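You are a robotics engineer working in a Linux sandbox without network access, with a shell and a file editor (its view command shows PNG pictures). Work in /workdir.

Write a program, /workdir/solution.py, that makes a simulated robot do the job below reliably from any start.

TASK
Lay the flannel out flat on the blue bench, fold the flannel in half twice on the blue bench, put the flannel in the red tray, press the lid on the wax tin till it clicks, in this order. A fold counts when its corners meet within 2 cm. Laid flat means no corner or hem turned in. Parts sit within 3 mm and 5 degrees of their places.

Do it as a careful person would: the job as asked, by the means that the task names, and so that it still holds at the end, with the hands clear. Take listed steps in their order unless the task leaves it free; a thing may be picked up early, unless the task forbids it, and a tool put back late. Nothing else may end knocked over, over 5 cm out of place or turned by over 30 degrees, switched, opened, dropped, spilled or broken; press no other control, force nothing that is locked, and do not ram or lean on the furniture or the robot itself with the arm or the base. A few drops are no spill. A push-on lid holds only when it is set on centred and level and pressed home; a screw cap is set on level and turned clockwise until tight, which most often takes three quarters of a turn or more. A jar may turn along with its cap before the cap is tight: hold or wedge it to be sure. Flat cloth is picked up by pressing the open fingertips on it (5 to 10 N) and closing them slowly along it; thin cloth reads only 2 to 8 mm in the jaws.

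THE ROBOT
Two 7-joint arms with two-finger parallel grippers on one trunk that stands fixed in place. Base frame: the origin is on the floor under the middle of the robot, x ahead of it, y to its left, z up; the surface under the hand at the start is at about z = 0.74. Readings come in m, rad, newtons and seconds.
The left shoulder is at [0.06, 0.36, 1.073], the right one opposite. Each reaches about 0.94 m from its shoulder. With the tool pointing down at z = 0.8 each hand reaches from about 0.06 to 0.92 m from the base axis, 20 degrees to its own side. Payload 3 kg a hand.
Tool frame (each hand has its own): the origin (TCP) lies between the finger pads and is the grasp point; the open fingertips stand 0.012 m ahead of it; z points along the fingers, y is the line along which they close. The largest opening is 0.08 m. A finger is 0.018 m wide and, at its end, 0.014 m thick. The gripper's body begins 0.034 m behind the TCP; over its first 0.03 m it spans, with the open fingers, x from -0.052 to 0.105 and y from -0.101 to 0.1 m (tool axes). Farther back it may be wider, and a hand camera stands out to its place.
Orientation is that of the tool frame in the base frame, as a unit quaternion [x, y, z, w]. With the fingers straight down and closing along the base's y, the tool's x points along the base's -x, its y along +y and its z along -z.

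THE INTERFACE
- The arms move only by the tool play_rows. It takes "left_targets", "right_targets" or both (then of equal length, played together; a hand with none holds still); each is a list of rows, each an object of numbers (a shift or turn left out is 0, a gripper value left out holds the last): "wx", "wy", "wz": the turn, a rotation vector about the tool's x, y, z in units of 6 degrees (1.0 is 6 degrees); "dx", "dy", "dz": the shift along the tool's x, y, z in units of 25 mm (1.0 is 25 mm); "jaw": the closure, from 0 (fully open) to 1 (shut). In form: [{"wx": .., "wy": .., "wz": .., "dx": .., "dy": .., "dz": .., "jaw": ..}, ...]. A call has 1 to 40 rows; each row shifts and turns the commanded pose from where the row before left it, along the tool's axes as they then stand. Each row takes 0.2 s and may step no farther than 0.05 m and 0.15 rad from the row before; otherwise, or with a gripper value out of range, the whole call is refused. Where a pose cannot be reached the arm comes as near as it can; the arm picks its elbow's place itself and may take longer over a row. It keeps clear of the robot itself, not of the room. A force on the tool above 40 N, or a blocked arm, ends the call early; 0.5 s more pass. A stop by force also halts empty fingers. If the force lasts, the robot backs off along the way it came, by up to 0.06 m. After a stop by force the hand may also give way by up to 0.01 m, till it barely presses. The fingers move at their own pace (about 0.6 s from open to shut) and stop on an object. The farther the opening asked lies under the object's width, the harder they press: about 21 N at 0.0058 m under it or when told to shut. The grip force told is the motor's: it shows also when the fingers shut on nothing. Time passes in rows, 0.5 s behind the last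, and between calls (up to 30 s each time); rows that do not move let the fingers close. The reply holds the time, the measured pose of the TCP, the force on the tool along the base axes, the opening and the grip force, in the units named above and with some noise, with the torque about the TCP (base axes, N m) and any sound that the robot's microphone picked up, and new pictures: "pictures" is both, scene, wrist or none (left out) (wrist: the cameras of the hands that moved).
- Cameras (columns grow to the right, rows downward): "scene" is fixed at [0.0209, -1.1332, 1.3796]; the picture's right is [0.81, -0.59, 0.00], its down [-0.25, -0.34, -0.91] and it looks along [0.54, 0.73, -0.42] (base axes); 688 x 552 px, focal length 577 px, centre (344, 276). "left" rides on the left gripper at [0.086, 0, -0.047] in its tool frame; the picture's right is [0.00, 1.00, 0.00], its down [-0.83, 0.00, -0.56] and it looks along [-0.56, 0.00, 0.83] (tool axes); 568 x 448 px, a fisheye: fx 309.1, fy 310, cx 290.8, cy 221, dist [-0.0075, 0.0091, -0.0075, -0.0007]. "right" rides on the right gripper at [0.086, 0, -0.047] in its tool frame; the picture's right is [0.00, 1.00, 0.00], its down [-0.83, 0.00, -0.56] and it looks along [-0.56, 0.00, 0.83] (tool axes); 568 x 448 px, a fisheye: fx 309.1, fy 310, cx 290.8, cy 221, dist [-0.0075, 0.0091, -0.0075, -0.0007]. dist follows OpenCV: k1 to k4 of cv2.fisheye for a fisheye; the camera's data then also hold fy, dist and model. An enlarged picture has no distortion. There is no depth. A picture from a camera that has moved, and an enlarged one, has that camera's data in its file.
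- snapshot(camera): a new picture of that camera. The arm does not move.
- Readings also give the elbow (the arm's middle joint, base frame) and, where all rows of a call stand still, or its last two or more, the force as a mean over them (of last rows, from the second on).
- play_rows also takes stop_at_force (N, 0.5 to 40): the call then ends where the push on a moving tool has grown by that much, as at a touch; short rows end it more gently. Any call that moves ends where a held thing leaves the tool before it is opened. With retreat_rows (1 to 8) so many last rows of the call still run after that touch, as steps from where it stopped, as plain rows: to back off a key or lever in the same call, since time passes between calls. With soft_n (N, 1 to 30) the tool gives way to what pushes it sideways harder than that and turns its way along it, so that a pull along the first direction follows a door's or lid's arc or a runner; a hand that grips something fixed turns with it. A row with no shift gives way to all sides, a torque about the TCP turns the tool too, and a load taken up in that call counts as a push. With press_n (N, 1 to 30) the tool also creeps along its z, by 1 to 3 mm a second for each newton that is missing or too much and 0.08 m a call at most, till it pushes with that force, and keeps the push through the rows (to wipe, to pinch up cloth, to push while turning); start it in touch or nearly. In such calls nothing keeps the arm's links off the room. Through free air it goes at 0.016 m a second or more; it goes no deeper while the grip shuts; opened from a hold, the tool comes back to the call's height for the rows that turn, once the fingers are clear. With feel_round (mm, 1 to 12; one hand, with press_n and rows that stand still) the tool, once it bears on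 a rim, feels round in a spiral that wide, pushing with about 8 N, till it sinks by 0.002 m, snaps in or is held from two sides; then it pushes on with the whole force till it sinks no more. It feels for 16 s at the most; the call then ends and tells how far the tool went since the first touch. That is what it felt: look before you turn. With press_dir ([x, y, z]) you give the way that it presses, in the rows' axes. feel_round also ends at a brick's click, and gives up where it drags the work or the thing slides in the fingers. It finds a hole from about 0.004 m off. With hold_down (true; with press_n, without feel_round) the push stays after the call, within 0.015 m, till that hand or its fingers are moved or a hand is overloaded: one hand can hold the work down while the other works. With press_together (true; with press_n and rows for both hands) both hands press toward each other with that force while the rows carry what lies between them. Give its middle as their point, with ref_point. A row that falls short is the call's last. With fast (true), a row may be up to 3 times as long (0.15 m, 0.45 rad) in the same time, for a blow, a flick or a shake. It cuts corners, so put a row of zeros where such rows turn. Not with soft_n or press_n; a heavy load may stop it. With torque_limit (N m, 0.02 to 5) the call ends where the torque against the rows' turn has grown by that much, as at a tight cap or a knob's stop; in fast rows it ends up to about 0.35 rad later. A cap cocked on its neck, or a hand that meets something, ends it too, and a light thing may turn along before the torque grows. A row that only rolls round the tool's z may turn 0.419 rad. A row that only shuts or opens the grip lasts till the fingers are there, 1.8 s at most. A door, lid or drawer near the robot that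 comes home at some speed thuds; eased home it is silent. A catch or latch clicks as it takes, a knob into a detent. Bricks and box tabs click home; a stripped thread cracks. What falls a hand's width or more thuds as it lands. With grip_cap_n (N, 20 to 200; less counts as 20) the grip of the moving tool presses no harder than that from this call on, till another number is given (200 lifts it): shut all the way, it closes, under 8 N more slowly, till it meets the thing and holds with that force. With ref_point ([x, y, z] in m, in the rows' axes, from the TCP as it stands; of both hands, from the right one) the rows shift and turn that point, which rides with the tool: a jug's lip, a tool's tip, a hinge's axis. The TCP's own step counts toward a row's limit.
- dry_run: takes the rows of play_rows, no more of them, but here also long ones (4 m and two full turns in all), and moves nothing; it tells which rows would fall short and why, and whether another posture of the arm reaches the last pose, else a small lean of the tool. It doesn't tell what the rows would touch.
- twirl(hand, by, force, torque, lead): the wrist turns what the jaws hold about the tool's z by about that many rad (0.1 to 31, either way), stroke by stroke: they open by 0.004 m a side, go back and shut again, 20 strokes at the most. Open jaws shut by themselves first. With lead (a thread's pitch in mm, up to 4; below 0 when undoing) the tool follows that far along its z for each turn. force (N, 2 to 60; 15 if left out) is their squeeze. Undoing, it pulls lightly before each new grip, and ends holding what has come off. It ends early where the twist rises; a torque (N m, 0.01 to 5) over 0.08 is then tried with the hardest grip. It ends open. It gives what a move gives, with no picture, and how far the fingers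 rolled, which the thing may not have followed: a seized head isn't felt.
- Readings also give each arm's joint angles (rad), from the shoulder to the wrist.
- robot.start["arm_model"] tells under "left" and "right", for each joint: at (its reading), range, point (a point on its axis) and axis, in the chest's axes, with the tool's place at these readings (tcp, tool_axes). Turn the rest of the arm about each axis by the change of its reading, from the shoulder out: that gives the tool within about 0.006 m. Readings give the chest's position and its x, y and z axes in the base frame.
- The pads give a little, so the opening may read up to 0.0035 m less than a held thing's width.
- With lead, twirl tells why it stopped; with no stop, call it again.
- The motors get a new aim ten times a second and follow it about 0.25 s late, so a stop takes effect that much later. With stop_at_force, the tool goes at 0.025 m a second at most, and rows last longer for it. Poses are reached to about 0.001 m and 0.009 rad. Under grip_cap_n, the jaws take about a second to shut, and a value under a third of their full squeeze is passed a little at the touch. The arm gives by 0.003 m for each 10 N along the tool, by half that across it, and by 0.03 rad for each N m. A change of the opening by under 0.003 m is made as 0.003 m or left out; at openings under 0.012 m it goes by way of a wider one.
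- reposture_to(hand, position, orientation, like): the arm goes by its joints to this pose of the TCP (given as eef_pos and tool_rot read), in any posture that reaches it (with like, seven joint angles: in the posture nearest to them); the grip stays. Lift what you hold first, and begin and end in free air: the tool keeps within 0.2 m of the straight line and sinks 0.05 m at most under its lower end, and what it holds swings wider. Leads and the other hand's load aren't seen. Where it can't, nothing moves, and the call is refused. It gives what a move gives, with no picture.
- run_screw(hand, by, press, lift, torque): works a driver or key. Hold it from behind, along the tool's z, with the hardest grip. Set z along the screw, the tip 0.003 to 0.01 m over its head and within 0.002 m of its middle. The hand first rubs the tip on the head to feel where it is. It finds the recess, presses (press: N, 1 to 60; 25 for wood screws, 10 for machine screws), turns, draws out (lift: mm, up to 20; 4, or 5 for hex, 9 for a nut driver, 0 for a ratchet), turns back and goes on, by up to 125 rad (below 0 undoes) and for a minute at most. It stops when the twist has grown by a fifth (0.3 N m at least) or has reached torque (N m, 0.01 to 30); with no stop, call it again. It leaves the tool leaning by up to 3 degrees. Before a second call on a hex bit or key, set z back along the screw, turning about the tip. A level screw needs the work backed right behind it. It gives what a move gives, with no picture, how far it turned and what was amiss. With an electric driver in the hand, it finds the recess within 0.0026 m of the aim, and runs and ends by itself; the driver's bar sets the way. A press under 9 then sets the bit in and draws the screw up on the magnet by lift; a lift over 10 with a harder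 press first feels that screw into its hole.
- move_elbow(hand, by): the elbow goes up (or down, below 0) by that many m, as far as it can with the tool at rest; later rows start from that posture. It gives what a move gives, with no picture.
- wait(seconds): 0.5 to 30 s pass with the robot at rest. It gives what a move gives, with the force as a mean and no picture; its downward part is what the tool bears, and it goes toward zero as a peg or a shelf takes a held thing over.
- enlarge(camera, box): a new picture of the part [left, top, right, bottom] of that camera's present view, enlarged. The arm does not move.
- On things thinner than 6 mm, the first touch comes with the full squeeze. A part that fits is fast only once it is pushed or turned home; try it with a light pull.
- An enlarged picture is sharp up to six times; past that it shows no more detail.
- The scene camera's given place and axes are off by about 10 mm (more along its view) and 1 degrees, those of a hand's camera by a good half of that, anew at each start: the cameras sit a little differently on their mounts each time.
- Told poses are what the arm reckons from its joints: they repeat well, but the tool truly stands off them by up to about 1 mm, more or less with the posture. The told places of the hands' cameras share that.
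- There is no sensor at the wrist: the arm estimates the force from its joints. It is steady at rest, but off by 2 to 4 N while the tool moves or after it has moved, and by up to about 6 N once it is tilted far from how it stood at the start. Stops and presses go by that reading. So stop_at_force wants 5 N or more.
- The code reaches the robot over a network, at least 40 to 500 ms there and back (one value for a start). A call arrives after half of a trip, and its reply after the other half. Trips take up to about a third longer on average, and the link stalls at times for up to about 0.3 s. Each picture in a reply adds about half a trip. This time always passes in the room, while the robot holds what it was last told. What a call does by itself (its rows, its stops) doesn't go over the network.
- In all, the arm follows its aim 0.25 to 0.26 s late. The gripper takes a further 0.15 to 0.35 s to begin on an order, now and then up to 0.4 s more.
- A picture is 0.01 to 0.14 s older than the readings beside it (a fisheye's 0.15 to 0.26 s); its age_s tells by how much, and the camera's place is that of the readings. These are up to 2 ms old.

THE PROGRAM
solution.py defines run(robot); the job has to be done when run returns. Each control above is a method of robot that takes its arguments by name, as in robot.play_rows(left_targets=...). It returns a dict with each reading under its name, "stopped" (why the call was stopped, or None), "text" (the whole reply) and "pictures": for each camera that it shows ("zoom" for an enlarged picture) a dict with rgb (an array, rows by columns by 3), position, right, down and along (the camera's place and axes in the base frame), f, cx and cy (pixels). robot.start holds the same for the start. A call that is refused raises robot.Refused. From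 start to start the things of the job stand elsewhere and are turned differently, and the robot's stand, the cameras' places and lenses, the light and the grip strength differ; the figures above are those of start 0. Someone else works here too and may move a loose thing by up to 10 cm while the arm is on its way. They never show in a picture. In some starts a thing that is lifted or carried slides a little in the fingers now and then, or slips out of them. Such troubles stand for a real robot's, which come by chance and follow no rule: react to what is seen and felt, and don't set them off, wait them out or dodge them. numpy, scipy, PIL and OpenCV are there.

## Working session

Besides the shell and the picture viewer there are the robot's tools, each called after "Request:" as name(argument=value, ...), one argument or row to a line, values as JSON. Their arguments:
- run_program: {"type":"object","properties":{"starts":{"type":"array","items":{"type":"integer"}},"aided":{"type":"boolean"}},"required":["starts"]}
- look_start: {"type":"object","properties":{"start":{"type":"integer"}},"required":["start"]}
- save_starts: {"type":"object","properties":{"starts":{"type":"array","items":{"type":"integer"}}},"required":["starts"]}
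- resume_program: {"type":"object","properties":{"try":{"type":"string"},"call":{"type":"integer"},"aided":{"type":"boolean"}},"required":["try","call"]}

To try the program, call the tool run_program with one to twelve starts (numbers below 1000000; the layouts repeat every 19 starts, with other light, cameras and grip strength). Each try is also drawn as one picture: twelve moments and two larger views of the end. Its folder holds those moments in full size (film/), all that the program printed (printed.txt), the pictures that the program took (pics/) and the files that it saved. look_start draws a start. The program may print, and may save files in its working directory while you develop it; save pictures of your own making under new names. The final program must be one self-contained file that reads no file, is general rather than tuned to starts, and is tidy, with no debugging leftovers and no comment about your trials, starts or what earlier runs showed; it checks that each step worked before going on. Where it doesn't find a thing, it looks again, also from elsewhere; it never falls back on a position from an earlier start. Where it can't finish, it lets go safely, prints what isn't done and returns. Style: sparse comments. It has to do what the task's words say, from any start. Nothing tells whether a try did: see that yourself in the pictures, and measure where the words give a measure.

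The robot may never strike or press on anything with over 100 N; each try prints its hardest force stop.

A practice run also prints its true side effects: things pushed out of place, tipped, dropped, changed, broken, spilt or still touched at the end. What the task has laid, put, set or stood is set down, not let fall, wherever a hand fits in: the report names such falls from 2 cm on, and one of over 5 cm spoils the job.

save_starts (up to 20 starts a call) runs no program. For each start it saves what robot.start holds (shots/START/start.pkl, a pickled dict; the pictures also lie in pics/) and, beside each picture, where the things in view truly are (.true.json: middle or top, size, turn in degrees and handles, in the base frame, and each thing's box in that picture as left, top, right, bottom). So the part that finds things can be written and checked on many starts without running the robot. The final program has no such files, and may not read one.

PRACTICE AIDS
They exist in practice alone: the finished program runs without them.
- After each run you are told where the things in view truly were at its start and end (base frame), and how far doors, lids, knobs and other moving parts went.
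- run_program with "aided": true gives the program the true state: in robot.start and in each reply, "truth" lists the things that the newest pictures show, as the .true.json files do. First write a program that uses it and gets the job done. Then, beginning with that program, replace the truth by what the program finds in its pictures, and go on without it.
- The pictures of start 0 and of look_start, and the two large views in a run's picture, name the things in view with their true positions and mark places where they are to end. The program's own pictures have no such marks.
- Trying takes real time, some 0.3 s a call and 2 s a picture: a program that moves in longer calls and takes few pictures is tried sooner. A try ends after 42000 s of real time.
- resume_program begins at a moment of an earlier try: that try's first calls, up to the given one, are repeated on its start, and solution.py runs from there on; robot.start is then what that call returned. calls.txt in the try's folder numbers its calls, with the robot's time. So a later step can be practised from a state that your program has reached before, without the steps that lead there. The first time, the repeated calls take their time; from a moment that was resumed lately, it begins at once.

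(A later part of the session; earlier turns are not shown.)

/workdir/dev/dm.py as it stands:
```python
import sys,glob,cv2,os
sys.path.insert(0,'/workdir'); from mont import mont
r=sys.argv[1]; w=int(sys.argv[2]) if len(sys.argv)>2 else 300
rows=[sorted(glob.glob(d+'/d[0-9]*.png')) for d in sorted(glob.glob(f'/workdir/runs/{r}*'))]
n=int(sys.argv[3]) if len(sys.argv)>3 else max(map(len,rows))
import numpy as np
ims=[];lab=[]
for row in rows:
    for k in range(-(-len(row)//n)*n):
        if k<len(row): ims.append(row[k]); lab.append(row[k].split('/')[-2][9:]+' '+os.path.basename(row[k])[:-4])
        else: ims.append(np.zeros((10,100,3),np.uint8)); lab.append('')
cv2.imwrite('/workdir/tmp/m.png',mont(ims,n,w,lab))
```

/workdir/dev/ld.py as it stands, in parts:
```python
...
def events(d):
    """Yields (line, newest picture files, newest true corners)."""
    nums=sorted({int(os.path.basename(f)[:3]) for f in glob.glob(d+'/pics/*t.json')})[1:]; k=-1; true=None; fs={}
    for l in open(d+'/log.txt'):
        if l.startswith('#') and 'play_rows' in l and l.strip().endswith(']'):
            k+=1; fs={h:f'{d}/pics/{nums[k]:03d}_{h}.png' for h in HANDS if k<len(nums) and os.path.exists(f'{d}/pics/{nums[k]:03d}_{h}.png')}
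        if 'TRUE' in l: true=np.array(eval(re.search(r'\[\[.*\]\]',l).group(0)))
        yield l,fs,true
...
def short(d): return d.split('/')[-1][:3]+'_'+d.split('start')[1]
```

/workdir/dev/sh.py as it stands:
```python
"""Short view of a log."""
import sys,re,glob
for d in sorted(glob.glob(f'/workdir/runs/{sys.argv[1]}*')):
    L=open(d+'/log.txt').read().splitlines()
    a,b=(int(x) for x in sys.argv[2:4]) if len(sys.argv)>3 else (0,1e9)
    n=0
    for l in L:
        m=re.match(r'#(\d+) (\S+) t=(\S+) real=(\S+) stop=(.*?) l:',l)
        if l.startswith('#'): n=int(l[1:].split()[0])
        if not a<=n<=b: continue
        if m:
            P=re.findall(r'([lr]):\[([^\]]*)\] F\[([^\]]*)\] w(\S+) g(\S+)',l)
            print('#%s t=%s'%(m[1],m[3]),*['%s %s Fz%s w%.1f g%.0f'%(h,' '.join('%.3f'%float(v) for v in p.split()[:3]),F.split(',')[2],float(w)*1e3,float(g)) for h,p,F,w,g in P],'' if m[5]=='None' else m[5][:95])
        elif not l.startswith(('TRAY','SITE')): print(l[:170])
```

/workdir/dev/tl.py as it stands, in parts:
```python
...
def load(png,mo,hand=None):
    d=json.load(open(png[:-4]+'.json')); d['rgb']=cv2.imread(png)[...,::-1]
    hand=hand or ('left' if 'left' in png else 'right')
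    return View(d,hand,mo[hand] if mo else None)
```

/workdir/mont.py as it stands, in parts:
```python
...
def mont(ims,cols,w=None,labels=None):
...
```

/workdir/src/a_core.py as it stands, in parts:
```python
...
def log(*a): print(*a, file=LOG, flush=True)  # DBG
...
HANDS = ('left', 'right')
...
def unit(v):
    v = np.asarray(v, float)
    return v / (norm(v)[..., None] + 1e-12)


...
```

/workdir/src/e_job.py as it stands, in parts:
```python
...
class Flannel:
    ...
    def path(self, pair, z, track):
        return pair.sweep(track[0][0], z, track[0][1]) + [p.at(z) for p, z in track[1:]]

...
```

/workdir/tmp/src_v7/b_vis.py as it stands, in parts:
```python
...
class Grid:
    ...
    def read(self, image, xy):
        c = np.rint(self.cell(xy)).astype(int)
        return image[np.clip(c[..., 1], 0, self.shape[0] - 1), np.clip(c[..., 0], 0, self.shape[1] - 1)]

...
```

```bash
cd /workdir; python3 dev/dm.py 046_start94 330 5; for s in 94 78 80 82; do echo == $s; python3 dev/sh.py 046_start$s | grep -v "TRUE\|TORQ" | grep -B3 "stopped in\|blocked" | grep -B3 "above\|exceed\|40 N\|blocked\|too" | cut -c1-210; done | head -70
```

```text
== 94
STATE 1 call 6 area 0.30 [(75, 2.1, 0.44, False), (150, 0.0, 0.81, False), (85, 1.9, 0.13, (87, 103)), (128, 1.4, 0.43, False), (138, 0.7, 0.37, False), (95, 2.3, 0.29, (
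#7 t=18.5 l 0.339 0.024 0.840 Fz -0.6 w45.1 g0 r 0.504 -0.088 0.839 Fz -1.5 w45.1 g0 
#8 t=20.3 l 0.340 0.025 0.766 Fz 1.0 w45.1 g0 r 0.504 -0.087 0.767 Fz 1.4 w45.1 g0 
#9 t=22.1 l 0.340 0.024 0.755 Fz 0.9 w45.1 g0 r 0.505 -0.087 0.758 Fz 2.6 w45.1 g0 stopped in row 3 (right hand): the force on the tool changed by as much as was asked; the comma
--
#14 t=32.1 l 0.348 0.019 0.754 Fz 8.4 w2.4 g22 r 0.497 -0.083 0.757 Fz 8.1 w4.2 g19 
#15 t=33.1 l 0.346 0.020 0.776 Fz -0.7 w2.4 g22 r 0.495 -0.083 0.776 Fz -1.6 w3.5 g17 
#16 t=36.4 l 0.550 -0.010 1.124 Fz -0.9 w2.4 g22 r 0.550 -0.191 1.123 Fz 0.2 w3.5 g21 
#17 t=40.1 l 0.550 0.051 1.124 Fz -0.4 w2.4 g22 r 0.550 -0.251 1.123 Fz 0.1 w3.5 g21 stopped in row 15 (left hand): the force on the tool changed by as much as was asked; the comma
--
#31 t=73.9 l 0.496 -0.006 0.754 Fz 7.0 w2.4 g22 r 0.606 -0.169 0.758 Fz 11.1 w6.6 g22 
#32 t=75.1 l 0.495 -0.005 0.776 Fz -0.8 w2.4 g23 r 0.604 -0.169 0.774 Fz -0.3 w6.3 g20 
#33 t=77.9 l 0.549 -0.002 1.125 Fz -0.6 w2.4 g22 r 0.551 -0.197 1.124 Fz -0.6 w5.9 g19 
#34 t=80.2 l 0.548 0.020 1.125 Fz -0.6 w2.4 g22 r 0.551 -0.221 1.124 Fz -0.7 w5.9 g19 stopped in row 7 (left hand): the force on the tool changed by as much as was asked; the comman
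--
#47 t=108.0 l 0.394 0.061 0.754 Fz 2.7 w2.4 g22 r 0.418 -0.095 0.755 Fz 4.8 w2.4 g22 
#48 t=109.4 l 0.395 0.061 0.776 Fz -0.2 w2.4 g22 r 0.417 -0.094 0.776 Fz -0.4 w2.4 g22 
#49 t=112.4 l 0.550 -0.023 1.124 Fz -0.3 w2.4 g22 r 0.551 -0.179 1.125 Fz -0.7 w2.4 g22 
#50 t=115.4 l 0.550 0.019 1.124 Fz 0.7 w2.4 g22 r 0.551 -0.221 1.124 Fz 1.0 w2.4 g21 stopped in row 11 (left hand): the force on the tool changed by as much as was asked; the comma
--
#66 t=150.5 l 0.630 0.083 0.754 Fz 6.0 w2.4 g22 r 0.688 -0.150 0.754 Fz 8.8 w2.4 g22 
#67 t=151.7 l 0.629 0.083 0.776 Fz 0.6 w2.4 g22 r 0.686 -0.152 0.775 Fz -0.7 w2.4 g22 
#68 t=155.3 l 0.550 0.020 1.123 Fz 0.8 w2.4 g22 r 0.551 -0.218 1.124 Fz -0.4 w2.4 g22 
#69 t=156.9 l 0.549 0.027 1.124 Fz -0.7 w2.4 g22 r 0.551 -0.225 1.124 Fz 0.5 w2.4 g22 stopped in row 4 (right hand): the force on the tool changed by as much as was asked; the comma
--
#81 t=190.0 l 0.321 0.103 0.841 Fz 0.7 w45.5 g0 r 0.335 -0.144 0.839 Fz -0.5 w45.1 g0 
#82 t=192.3 l 0.322 0.103 0.766 Fz 0.4 w45.5 g0 r 0.334 -0.145 0.766 Fz 0.4 w45.1 g0 
#83 t=193.8 l 0.323 0.102 0.754 Fz 3.2 w45.5 g0 r 0.333 -0.144 0.754 Fz 0.6 w45.1 g0 
#84 t=195.6 l 0.323 0.102 0.754 Fz 1.4 w45.5 g0 r 0.333 -0.143 0.755 Fz 0.3 w45.1 g0 stopped in row 3 (right hand): the force on the tool passed its limit at 40 N (the readings are
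#85 t=197.0 l 0.323 0.102 0.754 Fz 6.9 w45.5 g0 r 0.333 -0.143 0.754 Fz 2.3 w45.1 g0 
#86 t=198.2 l 0.323 0.102 0.754 Fz 1.6 w45.5 g0 r 0.333 -0.143 0.754 Fz 0.8 w45.1 g0 stopped in row 2 (right hand): the force on the tool passed its limit at 40 N (the readings are
--
#91 t=209.8 l 0.323 0.103 0.754 Fz 4.2 w2.4 g22 r 0.333 -0.143 0.754 Fz 4.8 w2.4 g21 
#92 t=210.9 l 0.323 0.101 0.777 Fz 0.4 w2.4 g22 r 0.333 -0.142 0.779 Fz 0.3 w2.4 g23 
#93 t=214.8 l 0.549 0.025 1.125 Fz 0.3 w2.4 g22 r 0.549 -0.222 1.125 Fz -0.8 w2.4 g22 
#94 t=216.2 l 0.548 0.028 1.126 Fz -0.8 w2.4 g22 r 0.549 -0.225 1.125 Fz 0.8 w2.4 g21 stopped in row 3 (left hand): the force on the tool changed by as much as was asked; the comman
--
#111 t=262.5 l 0.636 0.092 0.754 Fz 5.8 w2.4 g22 r 0.682 -0.153 0.754 Fz 6.1 w2.4 g22 
#112 t=263.6 l 0.636 0.093 0.776 Fz 1.1 w2.4 g22 r 0.681 -0.154 0.775 Fz -0.5 w2.4 g22 
#113 t=267.2 l 0.550 0.022 1.123 Fz -0.3 w2.4 g22 r 0.551 -0.224 1.125 Fz 0.3 w2.4 g22 
#114 t=268.6 l 0.549 0.026 1.125 Fz 0.5 w2.4 g22 r 0.551 -0.228 1.125 Fz 1.7 w2.4 g22 stopped in row 3 (left hand): the force on the tool changed by as much as was asked; the comman
--
STATE 7 call 126 area 1.02 [(94, 0.9, 0.19, (329, 38)), (143, 0.0, 1.65, False), (89, 2.5, 0.68, False), (106, 1.4, 0.83, False), (145, 0.0, 1.34, False), (82, 1.7, 0.17,
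#127 t=302.7 l 0.327 0.102 0.840 Fz 1.2 w44.8 g0 r 0.335 -0.146 0.840 Fz 1.0 w45.5 g0 
#128 t=307.5 l 0.325 0.102 0.766 Fz 0.6 w44.8 g0 r 0.336 -0.146 0.767 Fz 0.6 w45.5 g0 
#129 t=309.3 l 0.325 0.102 0.754 Fz 0.5 w44.8 g0 r 0.335 -0.147 0.754 Fz 2.7 w44.4 g0 stopped in row 3 (right hand): the force on the tool changed by as much as was asked; the comma
#130 t=311.2 l 0.325 0.102 0.754 Fz 1.1 w44.8 g0 r 0.334 -0.147 0.755 Fz 2.2 w44.4 g0 stopped in row 3 (right hand): the force on the tool passed its limit at 40 N (the readings are
--
#141 t=332.2 l 0.325 0.102 0.754 Fz 2.7 w2.4 g22 r 0.334 -0.147 0.754 Fz 1.2 w2.4 g21 
#142 t=333.3 l 0.326 0.101 0.777 Fz 0.1 w2.4 g21 r 0.335 -0.146 0.778 Fz -0.2 w2.4 g22 
#143 t=336.9 l 0.550 0.025 1.126 Fz -0.8 w2.4 g22 r 0.551 -0.224 1.124 Fz -0.3 w2.4 g22 
#144 t=338.4 l 0.549 0.029 1.126 Fz -1.5 w2.4 g22 r 0.550 -0.227 1.125 Fz 0.3 w2.4 g22 stopped in row 3 (left hand): the force on the tool changed by as much as was asked; the comman
--
#163 t=386.3 l 0.631 0.098 0.754 Fz 8.7 w2.4 g22 r 0.694 -0.143 0.754 Fz 5.8 w2.4 g22 
#164 t=387.4 l 0.629 0.098 0.775 Fz -1.6 w2.4 g22 r 0.692 -0.142 0.775 Fz 0.0 w2.4 g22 
#165 t=390.3 l 0.550 0.024 1.123 Fz -1.4 w2.4 g22 r 0.550 -0.224 1.124 Fz -0.8 w2.4 g22 
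#166 t=391.8 l 0.550 0.028 1.125 Fz 1.4 w2.4 g22 r 0.550 -0.227 1.124 Fz 0.0 w2.4 g22 stopped in row 3 (right hand): the force on the tool changed by as much as was asked; the comma
--
STATE 11 call 212 area 0.49 [(92, 1.0, 0.2, (334, 57)), (152, 0.0, 1.37, False), (179, 0.0, 0.66, False), (100, 1.1, 0.23, (114, 167)), (117, 4.5, 1.4, False), (164, 0.0,
#213 t=504.0 l 0.332 0.112 0.840 Fz -0.1 w45.1 g0 r 0.332 -0.136 0.840 Fz 1.5 w45.1 g0 
#214 t=506.1 l 0.332 0.112 0.767 Fz 1.5 w45.1 g0 r 0.333 -0.135 0.765 Fz -0.4 w45.1 g0 
#215 t=507.9 l 0.332 0.111 0.755 Fz 2.2 w45.1 g0 r 0.334 -0.134 0.756 Fz 1.6 w45.1 g0 stopped in row 3 (left hand): the force on the tool changed by as much as was asked; the comman
--
#219 t=517.1 l 0.333 0.111 0.755 Fz 6.6 w2.4 g22 r 0.333 -0.134 0.755 Fz 7.0 w2.4 g22 
#220 t=518.4 l 0.331 0.111 0.777 Fz -0.1 w2.4 g22 r 0.333 -0.133 0.778 Fz -0.6 w2.4 g22 
#221 t=521.9 l 0.551 0.021 1.123 Fz -0.8 w2.4 g22 r 0.550 -0.222 1.124 Fz -0.1 w2.4 g22 
#222 t=523.5 l 0.550 0.028 1.124 Fz 0.0 w2.4 g22 r 0.550 -0.228 1.124 Fz 0.1 w2.4 g22 stopped in row 4 (left hand): the force on the tool changed by as much as was asked; the comman
--
#240 t=570.2 l 0.623 0.099 0.754 Fz 4.9 w2.4 g22 r 0.678 -0.140 0.754 Fz 8.0 w2.4 g22 
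```

View /workdir/tmp/m.png

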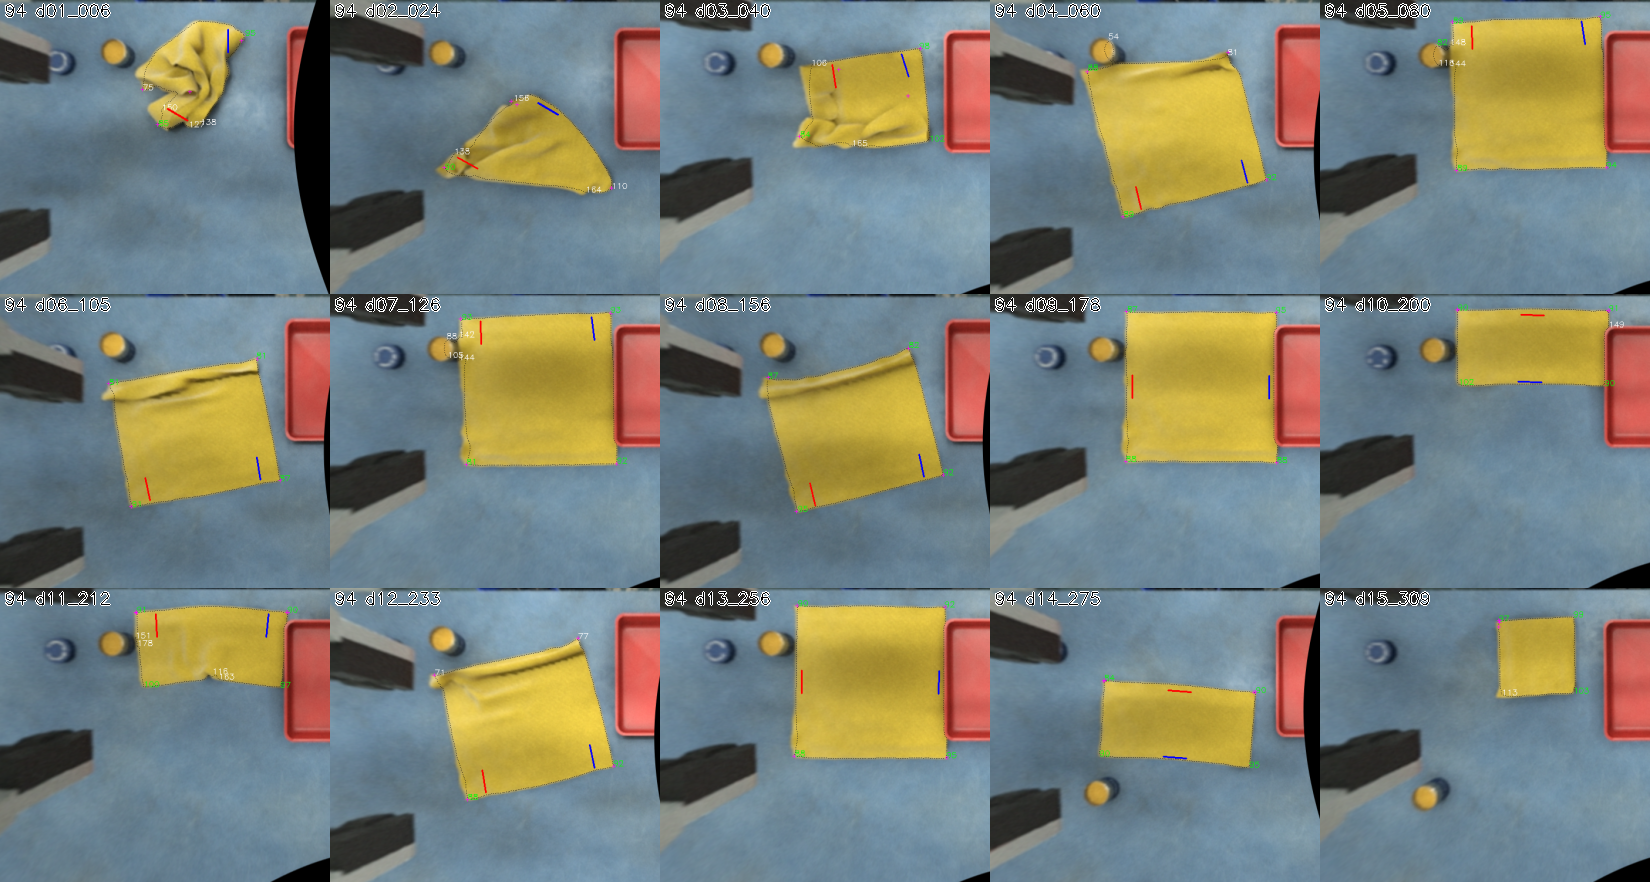

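```bash
cd /workdir; grep "SITE\|HOLD fold\|^BENCH" runs/046_start94/log.txt | cut -c1-170 | tail -14; python3 - <<'EOF'
import re,glob
for d in sorted(glob.glob('/workdir/runs/046*')):
    L=[l for l in open(d+'/log.txt').read().splitlines() if not l.startswith(('    TRUE','TRAY'))]
    idx=[i for i,l in enumerate(L) if 'passed its limit' in l and l.startswith('#')]
    for i in idx:
        l=L[i]; P=re.findall(r'([lr]):\[([^\]]*)\] F\[([^\]]*)\] w(\S+) g(\S+)',l)
        print(d[-2:],[x for x in L[:i] if x.startswith('HOLD')][-1][:12],l.split()[0],re.search(r'row \d+ \(\w+',l)[0],*['%s %s F%s w%s'%(h,' '.join('%.3f'%float(v) if k<3 else '%.0f'%float(v) for k,v in enumerate(p.split())),F,w) for h,p,F,w,g in P], L[i+1][:90] if 'TORQ' in L[i+1] else '')
EOF
grep -n "passed its limit" runs/046_start94/calls.txt | head -2 | cut -c1-600; sed -n 84,88p runs/046_start94/calls.txt | cut -c1-300
```

```text
SITE -0.738 [ 0.458 -0.066] 8 -1 0.246 room 0.04 0.182 spare 0.061 0.052
SITE -1.144 [ 0.584 -0.012] 0 1 0.247 room 0.005 0.066 spare 0.1 0.022
SITE -0.733 [ 0.446 -0.078] 13 -1 0.25 room 0.039 0.152 spare 0.059 0.052
SITE -1.141 [ 0.578 -0.012] 0 1 0.248 room 0.005 0.07 spare 0.098 0.021
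SITE -1.483 [ 0.434 -0.012] 0 1 0.303 room 0.001 0.064 spare 0.053 0.02
HOLD fold 0 [ 0.4554 -0.0143] -0.16559999044804385 to [ 0.434 -0.012] 0
SITE -0.51 [0.464 0.   ] 0 1 0.148 room 0.051 0.083 spare 0.076 0.046
HOLD fold 1 [ 0.3703 -0.0128] -92.2858714594145 to [0.47 0.  ] -4
SITE -0.734 [ 0.446 -0.078] 13 -1 0.25 room 0.039 0.15 spare 0.059 0.052
SITE -1.144 [ 0.584 -0.012] 0 1 0.248 room 0.005 0.066 spare 0.1 0.022
SITE -1.54 [ 0.614 -0.072] -4 1 0.303 room 0.055 -0.006 spare 0.097 0.064
HOLD fold 0 [ 0.4583 -0.0148] -0.28112910436692573 to [ 0.614 -0.072] -4
SITE -0.51 [0.464 0.   ] 0 1 0.148 room 0.051 0.083 spare 0.076 0.046
HOLD fold 1 [ 0.5518 -0.0657] -94.12126910484588 to [0.464 0.   ] 0
78 HOLD hem  (a #141 row 3 (right l 0.400 0.024 0.754 -94 -0 F-1.1, 0.9, 1.5 w0.0446 r 0.396 -0.208 0.754 85 -0 F1.1, 0.3, 1.3 w0.0446 
78 HOLD hem  (a #205 row 3 (right l 0.393 0.030 0.754 -96 -0 F0.2, 0.8, 0.9 w0.045 r 0.387 -0.202 0.755 85 -0 F2.0, -0.5, 1.7 w0.041 
78 HOLD hem  (a #206 row 1 (right l 0.393 0.030 0.754 -96 -0 F0.0, 0.5, 1.2 w0.045 r 0.387 -0.201 0.754 85 -0 F1.3, -0.3, 0.1 w0.0431 
78 HOLD hem  (a #210 row 3 (right l 0.393 0.029 0.754 -96 -0 F-0.1, 1.6, 0.9 w0.045 r 0.387 -0.201 0.754 85 -0 F-0.7, 0.0, 1.9 w0.0443 
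78 HOLD hem  (a #211 row 3 (right l 0.393 0.029 0.754 -96 -0 F-0.4, -0.4, 0.2 w0.045 r 0.387 -0.201 0.754 85 -0 F-0.9, 0.6, 2.0 w0.0443 
80 HOLD hem  (a #41 row 3 (right l 0.381 0.007 0.754 -137 -0 F0.2, 2.4, 3.3 w0.0355 r 0.311 -0.131 0.755 65 -0 F-0.8, 0.4, 1.5 w0.0447 
80 HOLD hem  (a #45 row 2 (right l 0.381 0.006 0.754 -137 -0 F-0.1, 1.3, 1.2 w0.0302 r 0.311 -0.131 0.754 65 -0 F-0.7, 0.8, 5.4 w0.0319     TORQUE [-0.09, 0.16, -0.11] [-0.12, -0.05, 0.05]
80 HOLD hem  (a #47 row 1 (right l 0.382 0.006 0.754 -137 -0 F-1.0, 1.4, 0.9 w0.0292 r 0.311 -0.131 0.754 65 -0 F-1.2, 0.7, 3.7 w0.0262     TORQUE [-0.22, 0.11, 0.03] [0.01, -0.03, -0.18]
80 HOLD hem  (a #49 row 1 (right l 0.382 0.006 0.754 -137 -0 F-0.1, 0.5, 1.6 w0.0168 r 0.312 -0.131 0.754 65 -0 F-1.6, 0.6, 3.0 w0.016 
94 HOLD whole   #84 row 3 (right l 0.323 0.102 0.754 -82 -0 F1.1, 1.2, 1.4 w0.0455 r 0.333 -0.143 0.755 91 -0 F-0.5, -0.3, 0.3 w0.0451 
94 HOLD whole   #86 row 2 (right l 0.323 0.102 0.754 -82 -0 F-0.7, 0.5, 1.6 w0.0455 r 0.333 -0.143 0.754 91 -0 F-0.5, 0.7, 0.8 w0.0451 
94 HOLD whole   #130 row 3 (right l 0.325 0.102 0.754 -84 -0 F0.1, 1.0, 1.1 w0.0448 r 0.334 -0.147 0.755 91 -0 F0.8, -1.1, 2.2 w0.0444 
84 195.6 s play_rows
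85 197.0 s play_rows
86 198.2 s play_rows
87 199.6 s play_rows
88 201.1 s play_rows
```

```bash
cd /workdir; grep "^#84 " runs/046_start94/log.txt | cut -c1-260; for x in "94 81 90" "94 127 140" "78 138 146" "78 202 214" "80 38 50"; do set -- $x; echo == $1; awk -v a=$2 -v b=$3 '/^#/{n=substr($1,2)+0; if(n>=a&&n<=b) print}' runs/046_start$1/log.txt | python3 -c "
import sys,re
for l in sys.stdin:
    P=re.findall(r'([lr]):\[([^\]]*)\] F\[([^\]]*)\] w(\S+) g(\S+)',l)
    if not P: continue
    J=re.findall(r'\[([-\d. ]+)\]',l.split(' g')[-1])
    print(l.split()[0],l.split()[2],'STOP' if 'passed its' in l else '', 'z',P[1][1].split()[2],'F',P[0][2],'|',P[1][2],'w',P[1][3],J)
"; done; python3 -c "
import pickle
s=pickle.load(open('shots/0/start.pkl','rb')); print([j['range'] for j in s['arm_model']['right']['joints']] if 'joints' in s['arm_model']['right'] else s['arm_model']['right'])"
```

```text
#84 play_rows t=195.6 real=13.7 stop=stopped in row 3 (right hand): the force on the tool passed its limit at 40 N (the readings are from after the stop); the commanded pose is now the me l:[  0.3229   0.1023   0.7542 -81.8863  -0.1732] F[1.1, 1.2, 1.4] w0.045
== 94
#81 t=190.0  z 0.8389 F -0.1, 1.2, 0.7 | -0.7, 1.0, -0.5 w 0.0451 ['-0.5  0.   1.2  2.8 -0.   0.3 -0.6', '-0.8 -0.3  1.6  2.8  0.9  0.4 -1.5']
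#82 t=192.3  z 0.7659 F 0.8, -0.8, 0.4 | -0.5, -0.3, 0.4 w 0.0451 []
#83 t=193.8  z 0.7542 F -0.4, 1.5, 3.2 | -0.4, -0.9, 0.6 w 0.0451 []
#84 t=195.6 STOP z 0.7547 F 1.1, 1.2, 1.4 | -0.5, -0.3, 0.3 w 0.0451 []
#85 t=197.0  z 0.7538 F -0.1, 1.7, 6.9 | -1.1, -1.0, 2.3 w 0.0451 []
#86 t=198.2 STOP z 0.7543 F -0.7, 0.5, 1.6 | -0.5, 0.7, 0.8 w 0.0451 []
#87 t=199.6  z 0.7543 F -0.4, -0.1, 2.4 | -1.7, 0.1, 2.2 w 0.0451 []
#88 t=201.1  z 0.7538 F -1.1, 3.0, 11.9 | -1.2, -0.1, 5.0 w 0.0448 []
#89 t=202.1  z 0.7537 F 0.9, -0.6, 2.6 | -3.2, 0.3, 11.1 w 0.0451 [' 0.   0.4  0.5  2.7 -1.1  0.2  0.2', '-1.3 -0.6  2.3  2.7  1.4  0.4 -1.9']
#90 t=203.9  z 0.7538 F -0.8, 3.2, 11.0 | -0.5, -0.6, 6.5 w 0.0448 []
== 94
#127 t=302.7  z 0.8396 F 0.6, 1.0, 1.2 | -0.8, -0.5, 1.0 w 0.0455 ['-0.9 -0.1  1.8  2.8  0.3  0.3 -0.9', '-0.8 -0.4  1.6  2.8  0.9  0.5 -1.6']
#128 t=307.5  z 0.7668 F 1.1, 0.7, 0.6 | -0.1, -0.4, 0.6 w 0.0455 []
#129 t=309.3  z 0.7541 F 1.4, -0.1, 0.5 | -2.2, -0.8, 2.7 w 0.0444 []
#130 t=311.2 STOP z 0.7547 F 0.1, 1.0, 1.1 | 0.8, -1.1, 2.2 w 0.0444 []
#131 t=312.6  z 0.7544 F -3.2, 2.5, 16.7 | -1.1, -0.6, 2.2 w 0.0444 []
#132 t=314.1  z 0.7542 F 0.2, -0.7, 2.3 | -0.5, -1.6, 3.9 w 0.0444 []
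#133 t=315.5  z 0.7541 F -0.4, 0.2, 1.7 | -1.3, -1.0, 6.9 w 0.0444 []
#134 t=317.0  z 0.7539 F -2.2, 3.0, 15.4 | -1.0, -5.7, 20.3 w 0.0444 []
#135 t=318.2  z 0.7543 F 1.1, -0.3, 0.4 | -1.5, -1.2, 1.4 w 0.0444 ['-1.9 -0.4  2.9  2.7  0.9  0.1 -1.3', ' 0.5  0.3  0.   2.8 -0.6  0.  -0.4']
#136 t=319.9  z 0.7545 F -0.4, 0.9, 0.5 | 0.0, 0.1, 2.5 w 0.0444 []
#137 t=321.3  z 0.7544 F -1.3, 0.8, 6.6 | 0.6, -1.1, 1.8 w 0.0444 []
#138 t=322.8  z 0.7542 F -2.5, 3.0, 11.2 | -0.2, -1.1, 2.5 w 0.0444 []
#139 t=324.2  z 0.7544 F 0.6, -0.3, 6.5 | -1.6, -0.3, 2.1 w 0.0444 []
#140 t=325.6  z 0.7539 F 0.2, 1.0, 4.6 | 0.2, -0.7, 3.3 w 0.0444 []
== 78
#138 t=301.3  z 0.7661 F -0.2, 1.6, -0.7 | 1.1, 1.5, 0.9 w 0.0446 []
#139 t=302.5  z 0.7542 F -0.7, 0.6, 0.9 | 0.1, 1.2, 2.2 w 0.0446 []
#140 t=303.8  z 0.7543 F -2.3, 1.7, 8.3 | 0.5, -0.2, 1.6 w 0.0446 []
#141 t=305.0 STOP z 0.7544 F -1.1, 0.9, 1.5 | 1.1, 0.3, 1.3 w 0.0446 []
#142 t=306.2  z 0.7545 F -1.4, 1.4, 5.2 | 1.4, 1.2, 1.7 w 0.0446 []
#143 t=307.6  z 0.754 F 0.7, 0.2, 3.0 | -0.2, 0.3, 6.5 w 0.0446 []
#144 t=308.4  z 0.754 F 0.6, 0.9, 4.2 | -0.7, -0.3, 6.2 w 0.0446 [' 0.2  0.6  0.4  2.4 -0.7  0.3 -0.3', ' 0.3  0.4  0.   2.8 -0.3  0.  -0.8']
#145 t=318.8  z 0.7541 F -1.6, -1.1, 8.3 | -0.9, 0.7, 5.1 w 0.0025 []
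#146 t=319.6  z 0.7776 F -0.5, 0.2, 0.0 | 0.7, -1.0, 1.1 w 0.0025 []
== 78
#202 t=454.0  z 0.8398 F 0.6, 1.2, -0.4 | 0.3, -0.8, 0.7 w 0.0454 [' 0.   0.3  0.7  2.5 -0.4  0.5 -0.6', ' 0.2 -0.   0.3  2.8  0.   0.3 -1.1']
#203 t=455.4  z 0.7659 F 0.6, -1.0, 0.1 | 0.9, 0.1, 1.4 w 0.0454 []
#204 t=456.7  z 0.7543 F 1.2, 0.2, 1.1 | -0.5, 0.6, -0.3 w 0.0454 []
#205 t=458.1 STOP z 0.7546 F 0.2, 0.8, 0.9 | 2.0, -0.5, 1.7 w 0.041 []
#206 t=458.8 STOP z 0.7544 F 0.0, 0.5, 1.2 | 1.3, -0.3, 0.1 w 0.0431 []
#207 t=460.1  z 0.7537 F 0.4, 1.7, 5.7 | -6.1, -3.2, 29.6 w 0.0443 []
#208 t=461.8  z 0.754 F -0.3, 1.3, 5.4 | 1.1, 0.5, 4.9 w 0.0443 []
#209 t=462.7  z 0.754 F -0.9, 1.2, 7.8 | 0.0, 0.1, 2.8 w 0.0443 [' 0.2  0.5  0.4  2.4 -0.7  0.3 -0.4', ' 0.3  0.3  0.   2.8 -0.3  0.  -0.8']
#210 t=464.3 STOP z 0.754 F -0.1, 1.6, 0.9 | -0.7, 0.0, 1.9 w 0.0443 []
#211 t=465.9 STOP z 0.7542 F -0.4, -0.4, 0.2 | -0.9, 0.6, 2.0 w 0.0443 []
#212 t=467.2  z 0.7537 F 0.9, 0.0, 1.4 | -5.8, -2.2, 12.3 w 0.0445 []
#213 t=468.9  z 0.7542 F 0.2, 1.7, 3.5 | 1.0, 1.5, 2.9 w 0.0443 []
#214 t=474.2  z 0.7542 F 0.6, 1.2, -1.2 | 0.4, 0.0, 0.1 w 0.0025 []
== 80
#38 t=88.2  z 0.8398 F 1.1, 0.8, -0.1 | 0.1, -0.4, 1.3 w 0.0447 [' 0.3  0.3  0.5  2.5 -0.3  0.4 -1.3', ' 0.4 -0.1  0.4  2.9  0.1  0.3 -0.4']
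#39 t=89.8  z 0.7655 F -0.9, 2.2, 0.6 | -1.0, 1.0, 0.8 w 0.0447 []
#40 t=91.2  z 0.7544 F -0.3, 1.2, 0.8 | -1.6, 1.7, 0.0 w 0.0447 []
#41 t=92.6 STOP z 0.755 F 0.2, 2.4, 3.3 | -0.8, 0.4, 1.5 w 0.0447 []
#42 t=94.0  z 0.7535 F -1.5, 2.2, 7.2 | 0.2, -1.0, 6.2 w 0.0447 []
#43 t=95.5  z 0.7535 F -1.3, 1.5, 7.2 | -0.2, -1.3, 6.8 w 0.0447 []
#44 t=96.5  z 0.7535 F -1.2, 1.1, 6.8 | -0.3, -1.1, 6.4 w 0.0447 [' 0.4  0.5  0.3  2.4 -0.5  0.3 -1.2', ' 0.6  0.3  0.   2.8 -0.5 -0.  -0. ']
#45 t=99.7 STOP z 0.7536 F -0.1, 1.3, 1.2 | -0.7, 0.8, 5.4 w 0.0319 []
#46 t=101.0  z 0.7535 F -1.1, 3.3, 10.5 | 0.1, 0.3, 9.0 w 0.0319 []
#47 t=101.7 STOP z 0.7536 F -1.0, 1.4, 0.9 | -1.2, 0.7, 3.7 w 0.0262 []
#48 t=103.6  z 0.7533 F 0.3, 0.4, 3.0 | -1.4, -2.4, 25.0 w 0.0239 []
#49 t=105.1 STOP z 0.7541 F -0.1, 0.5, 1.6 | -1.6, 0.6, 3.0 w 0.016 []
#50 t=106.5  z 0.7785 F 0.4, 1.8, 0.6 | 0.4, 0.7, 0.5 w 0.0155 []
{'at': [0.10856, -0.16109, 0.09512, 2.20418, 0.0171, 1.09781, 0.19565], 'range': [[-2.86234, 2.86234], [-1.72788, 1.72788], [-2.86234, 2.86234], [0.10472, 3.03687], [-2.86234, 2.86234], [-0.57596, 3.12414], [-3.64774, 2.07694]], 'point': [[0.06, -0.36, 0.0], [0.06, -0.36, 0.0], [0.0096, -0.3655, 0.3119], [0.0894, -0.3489, 0.3251], [0.4613, -0.2741, 0.2236], [0.4613, -0.2741, 0.2236], [0.5477, -0.2571, 0.1166]], 'axis': [[0.0, 0.0, 1.0], [-0.1084, 0.9941, 0.0], [-0.1594, -0.0174, 0.9871], [-0.2011, 0.9795, -0.0152], [0.8734, 0.1722, -0.4555], [-0.1935, 0.9811, -0.0001], [0.0002, 0.0, -1.0]], 'slides': [False, False, False, False, False, False, False], 'tcp': [0.5477, -0.2571, 0.0166], 'tool_axes': [[-1.0, 0.001, -0.0002], [0.001, 1.0, 0.0], [0.0002, 0.0, -1.0]]}
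```

```bash
cd /workdir; python3 dev/sh.py 046_start80 137 156 | grep -v "TRUE\|TORQ" | cut -c1-200; python3 dev/sh.py 046_start82 94 108 | grep -v "TRUE\|TORQ" | cut -c1-200;  python3 dev/sh.py 046_start92 119 134 | grep -v "TRUE\|TORQ" | cut -c1-200
```

```text
#137 t=290.7 l 0.465 -0.079 0.755 Fz 7.8 w3.6 g21 r 0.318 -0.085 0.840 Fz 0.1 w44.5 g0 
#138 t=291.7 l 0.463 -0.079 0.776 Fz 1.0 w3.6 g21 r 0.318 -0.085 0.840 Fz 0.2 w44.5 g0 
FIRST 0.0036 0.0025
#139 t=292.9 l 0.465 -0.080 0.794 Fz -1.0 w3.6 g22 r 0.319 -0.084 0.768 Fz 0.3 w44.5 g0 
#140 t=293.8 l 0.465 -0.079 0.809 Fz 0.3 w3.6 g21 r 0.318 -0.085 0.769 Fz -0.7 w44.5 g0 
#141 t=294.8 l 0.464 -0.079 0.809 Fz 0.5 w3.6 g22 r 0.319 -0.085 0.769 Fz -0.7 w44.5 g0 
#142 t=299.0 l 0.464 -0.079 0.809 Fz 0.5 w3.6 g22 r 0.319 -0.085 0.769 Fz -0.6 w13.2 g17 
#143 t=300.3 l 0.465 -0.079 0.767 Fz 1.9 w3.6 g22 r 0.318 -0.084 0.764 Fz 1.1 w13.2 g18 
#144 t=301.4 l 0.464 -0.080 0.757 Fz 0.8 w3.6 g22 r 0.318 -0.084 0.758 Fz 1.7 w13.2 g18 
#145 t=302.8 l 0.464 -0.079 0.757 Fz 0.8 w3.6 g22 r 0.319 -0.083 0.756 Fz 2.8 w13.4 g18 
#146 t=304.1 l 0.464 -0.079 0.757 Fz 0.8 w3.6 g22 r 0.319 -0.084 0.755 Fz 5.3 w13.4 g18 
#147 t=305.0 l 0.464 -0.079 0.757 Fz 0.8 w3.6 g21 r 0.319 -0.084 0.755 Fz 5.3 w13.4 g18 
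#148 t=306.3 l 0.464 -0.080 0.813 Fz -0.9 w3.6 g22 r 0.319 -0.084 0.812 Fz -0.4 w13.4 g18 
LAYERS left 0.0036 0.0134 0.0025
#149 t=308.0 l 0.465 -0.079 0.955 Fz -0.7 w3.6 g21 r 0.319 -0.084 0.954 Fz 0.5 w13.2 g18 
#150 t=312.2 l 0.222 0.048 0.953 Fz -1.0 w3.4 g21 r 0.222 -0.097 0.954 Fz 0.4 w12.6 g19 
#151 t=313.2 l 0.222 0.048 0.953 Fz -1.0 w3.4 g21 r 0.222 -0.097 0.954 Fz 0.4 w12.6 g19 
#152 t=318.7 l 0.461 0.049 0.767 Fz -0.2 w3.4 g21 r 0.460 -0.095 0.766 Fz 0.5 w12.6 g19 
#153 t=319.6 l 0.460 0.049 0.767 Fz 0.0 w3.4 g21 r 0.460 -0.095 0.766 Fz 0.4 w12.6 g19 
#154 t=323.1 l 0.473 0.048 0.767 Fz -0.1 w29.8 g0 r 0.468 -0.095 0.766 Fz 1.3 w30.4 g0 
#155 t=324.3 l 0.473 0.049 0.826 Fz -0.2 w29.8 g0 r 0.468 -0.096 0.826 Fz 0.8 w30.4 g0 
#156 t=327.0 l 0.474 0.049 0.831 Fz -1.0 w44.7 g0 r 0.468 -0.095 0.840 Fz 0.2 w45.6 g0 
    TEXT left hand out of reach, approached as far as the arm can: row 1 (row 1: the arm would meet the other arm; short by 0.01 m and 0.105 rad)
#94 t=213.7 l 0.566 0.051 0.766 Fz 0.3 w44.7 g0 r 0.585 -0.082 0.766 Fz 2.0 w45.2 g0 
#95 t=215.1 l 0.564 0.050 0.755 Fz 3.8 w45.0 g0 r 0.586 -0.082 0.757 Fz 8.7 w45.5 g0 
#96 t=216.4 l 0.564 0.050 0.755 Fz 5.1 w44.7 g0 r 0.586 -0.082 0.758 Fz 4.7 w45.5 g0 
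#97 t=218.8 l 0.552 0.049 0.755 Fz 3.3 w17.5 g2 r 0.573 -0.084 0.758 Fz 4.8 w17.3 g2 
#98 t=219.8 l 0.552 0.049 0.755 Fz 3.0 w17.5 g1 r 0.573 -0.084 0.758 Fz 4.5 w17.3 g2 
#99 t=221.0 l 0.552 0.049 0.762 Fz -0.9 w17.0 g0 r 0.572 -0.085 0.763 Fz -0.4 w16.8 g0 
#100 t=222.9 l 0.551 0.049 0.763 Fz -0.3 w11.0 g0 r 0.572 -0.085 0.763 Fz -0.2 w12.7 g15 
#101 t=224.9 l 0.552 0.049 0.763 Fz 1.2 w4.5 g22 r 0.572 -0.085 0.764 Fz 0.8 w12.3 g18 
#102 t=227.5 l 0.453 0.034 0.943 Fz 0.5 w4.3 g22 r 0.473 -0.099 0.944 Fz 0.8 w12.3 g18 
CREASE 0.0043 0.0123 0.0025
#103 t=230.4 l 0.391 0.295 0.944 Fz 0.7 w4.3 g21 r 0.392 0.162 0.945 Fz 0.6 w12.3 g18 
#104 t=235.2 l 0.594 0.295 0.771 Fz 0.2 w4.3 g21 r 0.593 0.161 0.771 Fz 0.5 w12.3 g18 
#105 t=236.1 l 0.594 0.295 0.771 Fz -0.1 w4.3 g22 r 0.593 0.161 0.771 Fz 0.3 w12.3 g18 
#106 t=243.4 l 0.606 0.295 0.771 Fz -0.3 w29.7 g0 r 0.602 0.161 0.770 Fz 0.7 w30.2 g0 
#107 t=245.4 l 0.628 0.295 0.763 Fz 0.6 w29.7 g0 r 0.624 0.161 0.763 Fz 1.4 w30.2 g0 
#108 t=246.5 l 0.628 0.295 0.822 Fz -0.5 w29.7 g0 r 0.624 0.161 0.822 Fz 0.6 w30.2 g0 
#119 t=241.9 l 0.521 -0.003 0.766 Fz 0.9 w45.1 g0 r 0.521 -0.135 0.765 Fz 1.8 w45.3 g0 
#120 t=243.4 l 0.521 -0.001 0.756 Fz 1.8 w45.0 g0 r 0.522 -0.135 0.758 Fz 2.8 w45.4 g0 stopped in row 3 (right hand): the force on the tool changed by as much as was asked; the comma
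#121 t=244.6 l 0.521 -0.001 0.755 Fz 4.1 w45.1 g0 r 0.522 -0.135 0.758 Fz 4.3 w45.4 g0 
#122 t=245.7 l 0.521 -0.001 0.755 Fz 4.8 w45.1 g0 r 0.522 -0.135 0.758 Fz 4.3 w45.4 g0 
#123 t=247.9 l 0.508 -0.002 0.755 Fz 3.7 w16.3 g1 r 0.508 -0.135 0.758 Fz 5.8 w16.6 g2 
#124 t=248.7 l 0.508 -0.002 0.755 Fz 4.9 w16.3 g1 r 0.508 -0.135 0.757 Fz 6.1 w16.6 g1 
#125 t=250.1 l 0.507 -0.001 0.762 Fz -0.8 w19.1 g0 r 0.508 -0.135 0.764 Fz 1.1 w16.2 g0 
#126 t=251.7 l 0.507 -0.001 0.762 Fz -0.8 w10.0 g0 r 0.508 -0.135 0.764 Fz 1.1 w10.6 g0 
#127 t=253.8 l 0.507 -0.001 0.762 Fz -0.7 w4.8 g19 r 0.507 -0.135 0.764 Fz 1.2 w5.6 g22 
#128 t=256.9 l 0.406 -0.002 0.943 Fz 0.0 w4.8 g19 r 0.408 -0.134 0.944 Fz 1.2 w5.6 g22 
CREASE 0.0048 0.0056 0.0025
#129 t=261.1 l 0.344 0.244 0.944 Fz -0.7 w4.8 g20 r 0.343 0.111 0.945 Fz 0.6 w5.6 g21 
#130 t=265.6 l 0.548 0.245 0.771 Fz 0.3 w4.8 g19 r 0.547 0.112 0.771 Fz -0.8 w5.6 g21 
#131 t=266.4 l 0.548 0.245 0.772 Fz 0.3 w4.8 g19 r 0.547 0.112 0.771 Fz -0.8 w5.6 g22 
#132 t=269.0 l 0.561 0.245 0.771 Fz -0.3 w29.8 g0 r 0.559 0.113 0.771 Fz 1.7 w30.1 g0 
#133 t=270.9 l 0.582 0.245 0.763 Fz 0.1 w29.8 g0 r 0.581 0.113 0.764 Fz 2.0 w30.1 g1 
#134 t=271.9 l 0.582 0.246 0.823 Fz -1.2 w29.8 g0 r 0.582 0.112 0.822 Fz -0.6 w30.1 g0 
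```

```bash
cd /workdir/dev; cat > ar.py <<'EOF'
"""The second hand's pictures of the arch, with the outcome."""
from ld import *
sys.path.insert(0,'/workdir'); from mont import mont
ims=[];lab=[]
for pre in sys.argv[1:]:
  for d in sorted(glob.glob('/workdir/runs/'+pre+'*')):
    last=None; on=False; got=None; shape=None; tr=None
    for l,fs,true in events(d):
        if l.startswith('HOLD fold 1'): tr=true; hold=l
        if l.startswith('FIRST'): on=True; last=fs
        if on and fs is not last: got=fs; on=False; line=l
        if l.startswith('LAYERS') and got:
            p=l.split(); second=[h for h in HANDS if h!=p[1]][0]
            P=dict((h,np.array(q.split(),float)) for h,q,_,_,_ in re.findall(r'([lr]):\[([^\]]*)\] F\[([^\]]*)\] w(\S+) g(\S+)',line))
            out=unit(P[second[0]][:2]-P[p[1][0]][:2]); c=tr[np.argsort(tr[:,2])]
            side=(tr[:,:2]-P[second[0]][:2])@np.array([-out[1],out[0]]); reach=(tr[:,:2]-P[second[0]][:2])@out
            txt=[]
            for s in (side>0,side<0):
                o=np.argsort(tr[s,2]); txt.append('low %.0f top %.0f'%tuple(1e3*reach[s][o]))
            print(short(d),line.split()[0],'first',p[2],'second',p[3],*txt,'z',(1e3*(tr[:,2]-.74)).round())
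            ims.append(cv2.imread(got[second])[130:400,130:450]); lab.append(f'{short(d)} {float(p[2])*1e4:.0f}/{float(p[3])*1e4:.0f}'); got=None
cv2.imwrite('/workdir/tmp/m.png',mont(ims,6,280,lab))
EOF
python3 ar.py 044 045 046
```

```text
044_38 #31 first 0.004 second 0.0059 low 12 top 10 low 8 top 11 z [6. 3. 1. 4.]
045_58 #94 first 0.003 second 0.0051 low 14 top 15 low 6 top 10 z [1. 1. 3. 6.]
045_58 #161 first 0.0041 second 0.0041 low 12 top 15 low 3 top 13 z [1. 1. 3. 5.]
045_59 #103 first 0.0023 second 0.0046 low 7 top 9 low 11 top 12 z [4. 5. 1. 1.]
045_59 #186 first 0.0036 second 0.0044 low 7 top 10 low 7 top 10 z [2. 5. 1. 1.]
045_60 #172 first 0.0031 second 0.005 low 10 top 13 low 6 top 7 z [6. 4. 1. 9.]
045_63 #203 first 0.0032 second 0.005 low 8 top 12 low 7 top 13 z [1. 3. 7. 1.]
045_66 #84 first 0.003 second 0.0042 low 8 top 7 low 11 top 15 z [ 1.  1. 11.  1.]
045_74 #174 first 0.0032 second 0.0049 low 13 top 9 low 11 top 12 z [2. 1. 1. 3.]
046_76 #271 first 0.003 second 0.0046 low 11 top 12 low 7 top 12 z [9. 2. 1. 1.]
046_78 #261 first 0.003 second 0.0023 low 8 top 5 low 6 top 11 z [ 1.  1.  7. 16.]
046_79 #247 first 0.0032 second 0.0049 low 14 top -6 low 8 top 10 z [ 1.  5.  5. 13.]
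046_80 #141 first 0.0036 second 0.0134 low 11 top -1 low 9 top 11 z [2. 5. 9. 1.]
046_80 #296 first 0.0036 second 0.0048 low 7 top 5 low 11 top 11 z [2. 5. 5. 1.]
046_82 #74 first 0.004 second 0.005 low 7 top 7 low 9 top 10 z [8. 6. 1. 5.]
046_88 #190 first 0.0042 second 0.0055 low 11 top 12 low 12 top 14 z [3. 1. 3. 5.]
046_90 #307 first 0.0036 second 0.0025 low 7 top 2 low 8 top 10 z [7. 8. 1. 6.]
046_92 #98 first 0.0033 second 0.005 low 9 top 10 low 9 top 12 z [11.  7.  1.  4.]
046_93 #221 first 0.0032 second 0.0023 low 3 top 5 low 9 top 9 z [ 6. 11.  1.  6.]
046_93 #285 first 0.004 second 0.0023 low 7 top 5 low 4 top 13 z [3. 9. 1. 2.]
046_94 #293 first 0.0035 second 0.0049 low 11 top 12 low 11 top 10 z [7. 1. 1. 7.]
```

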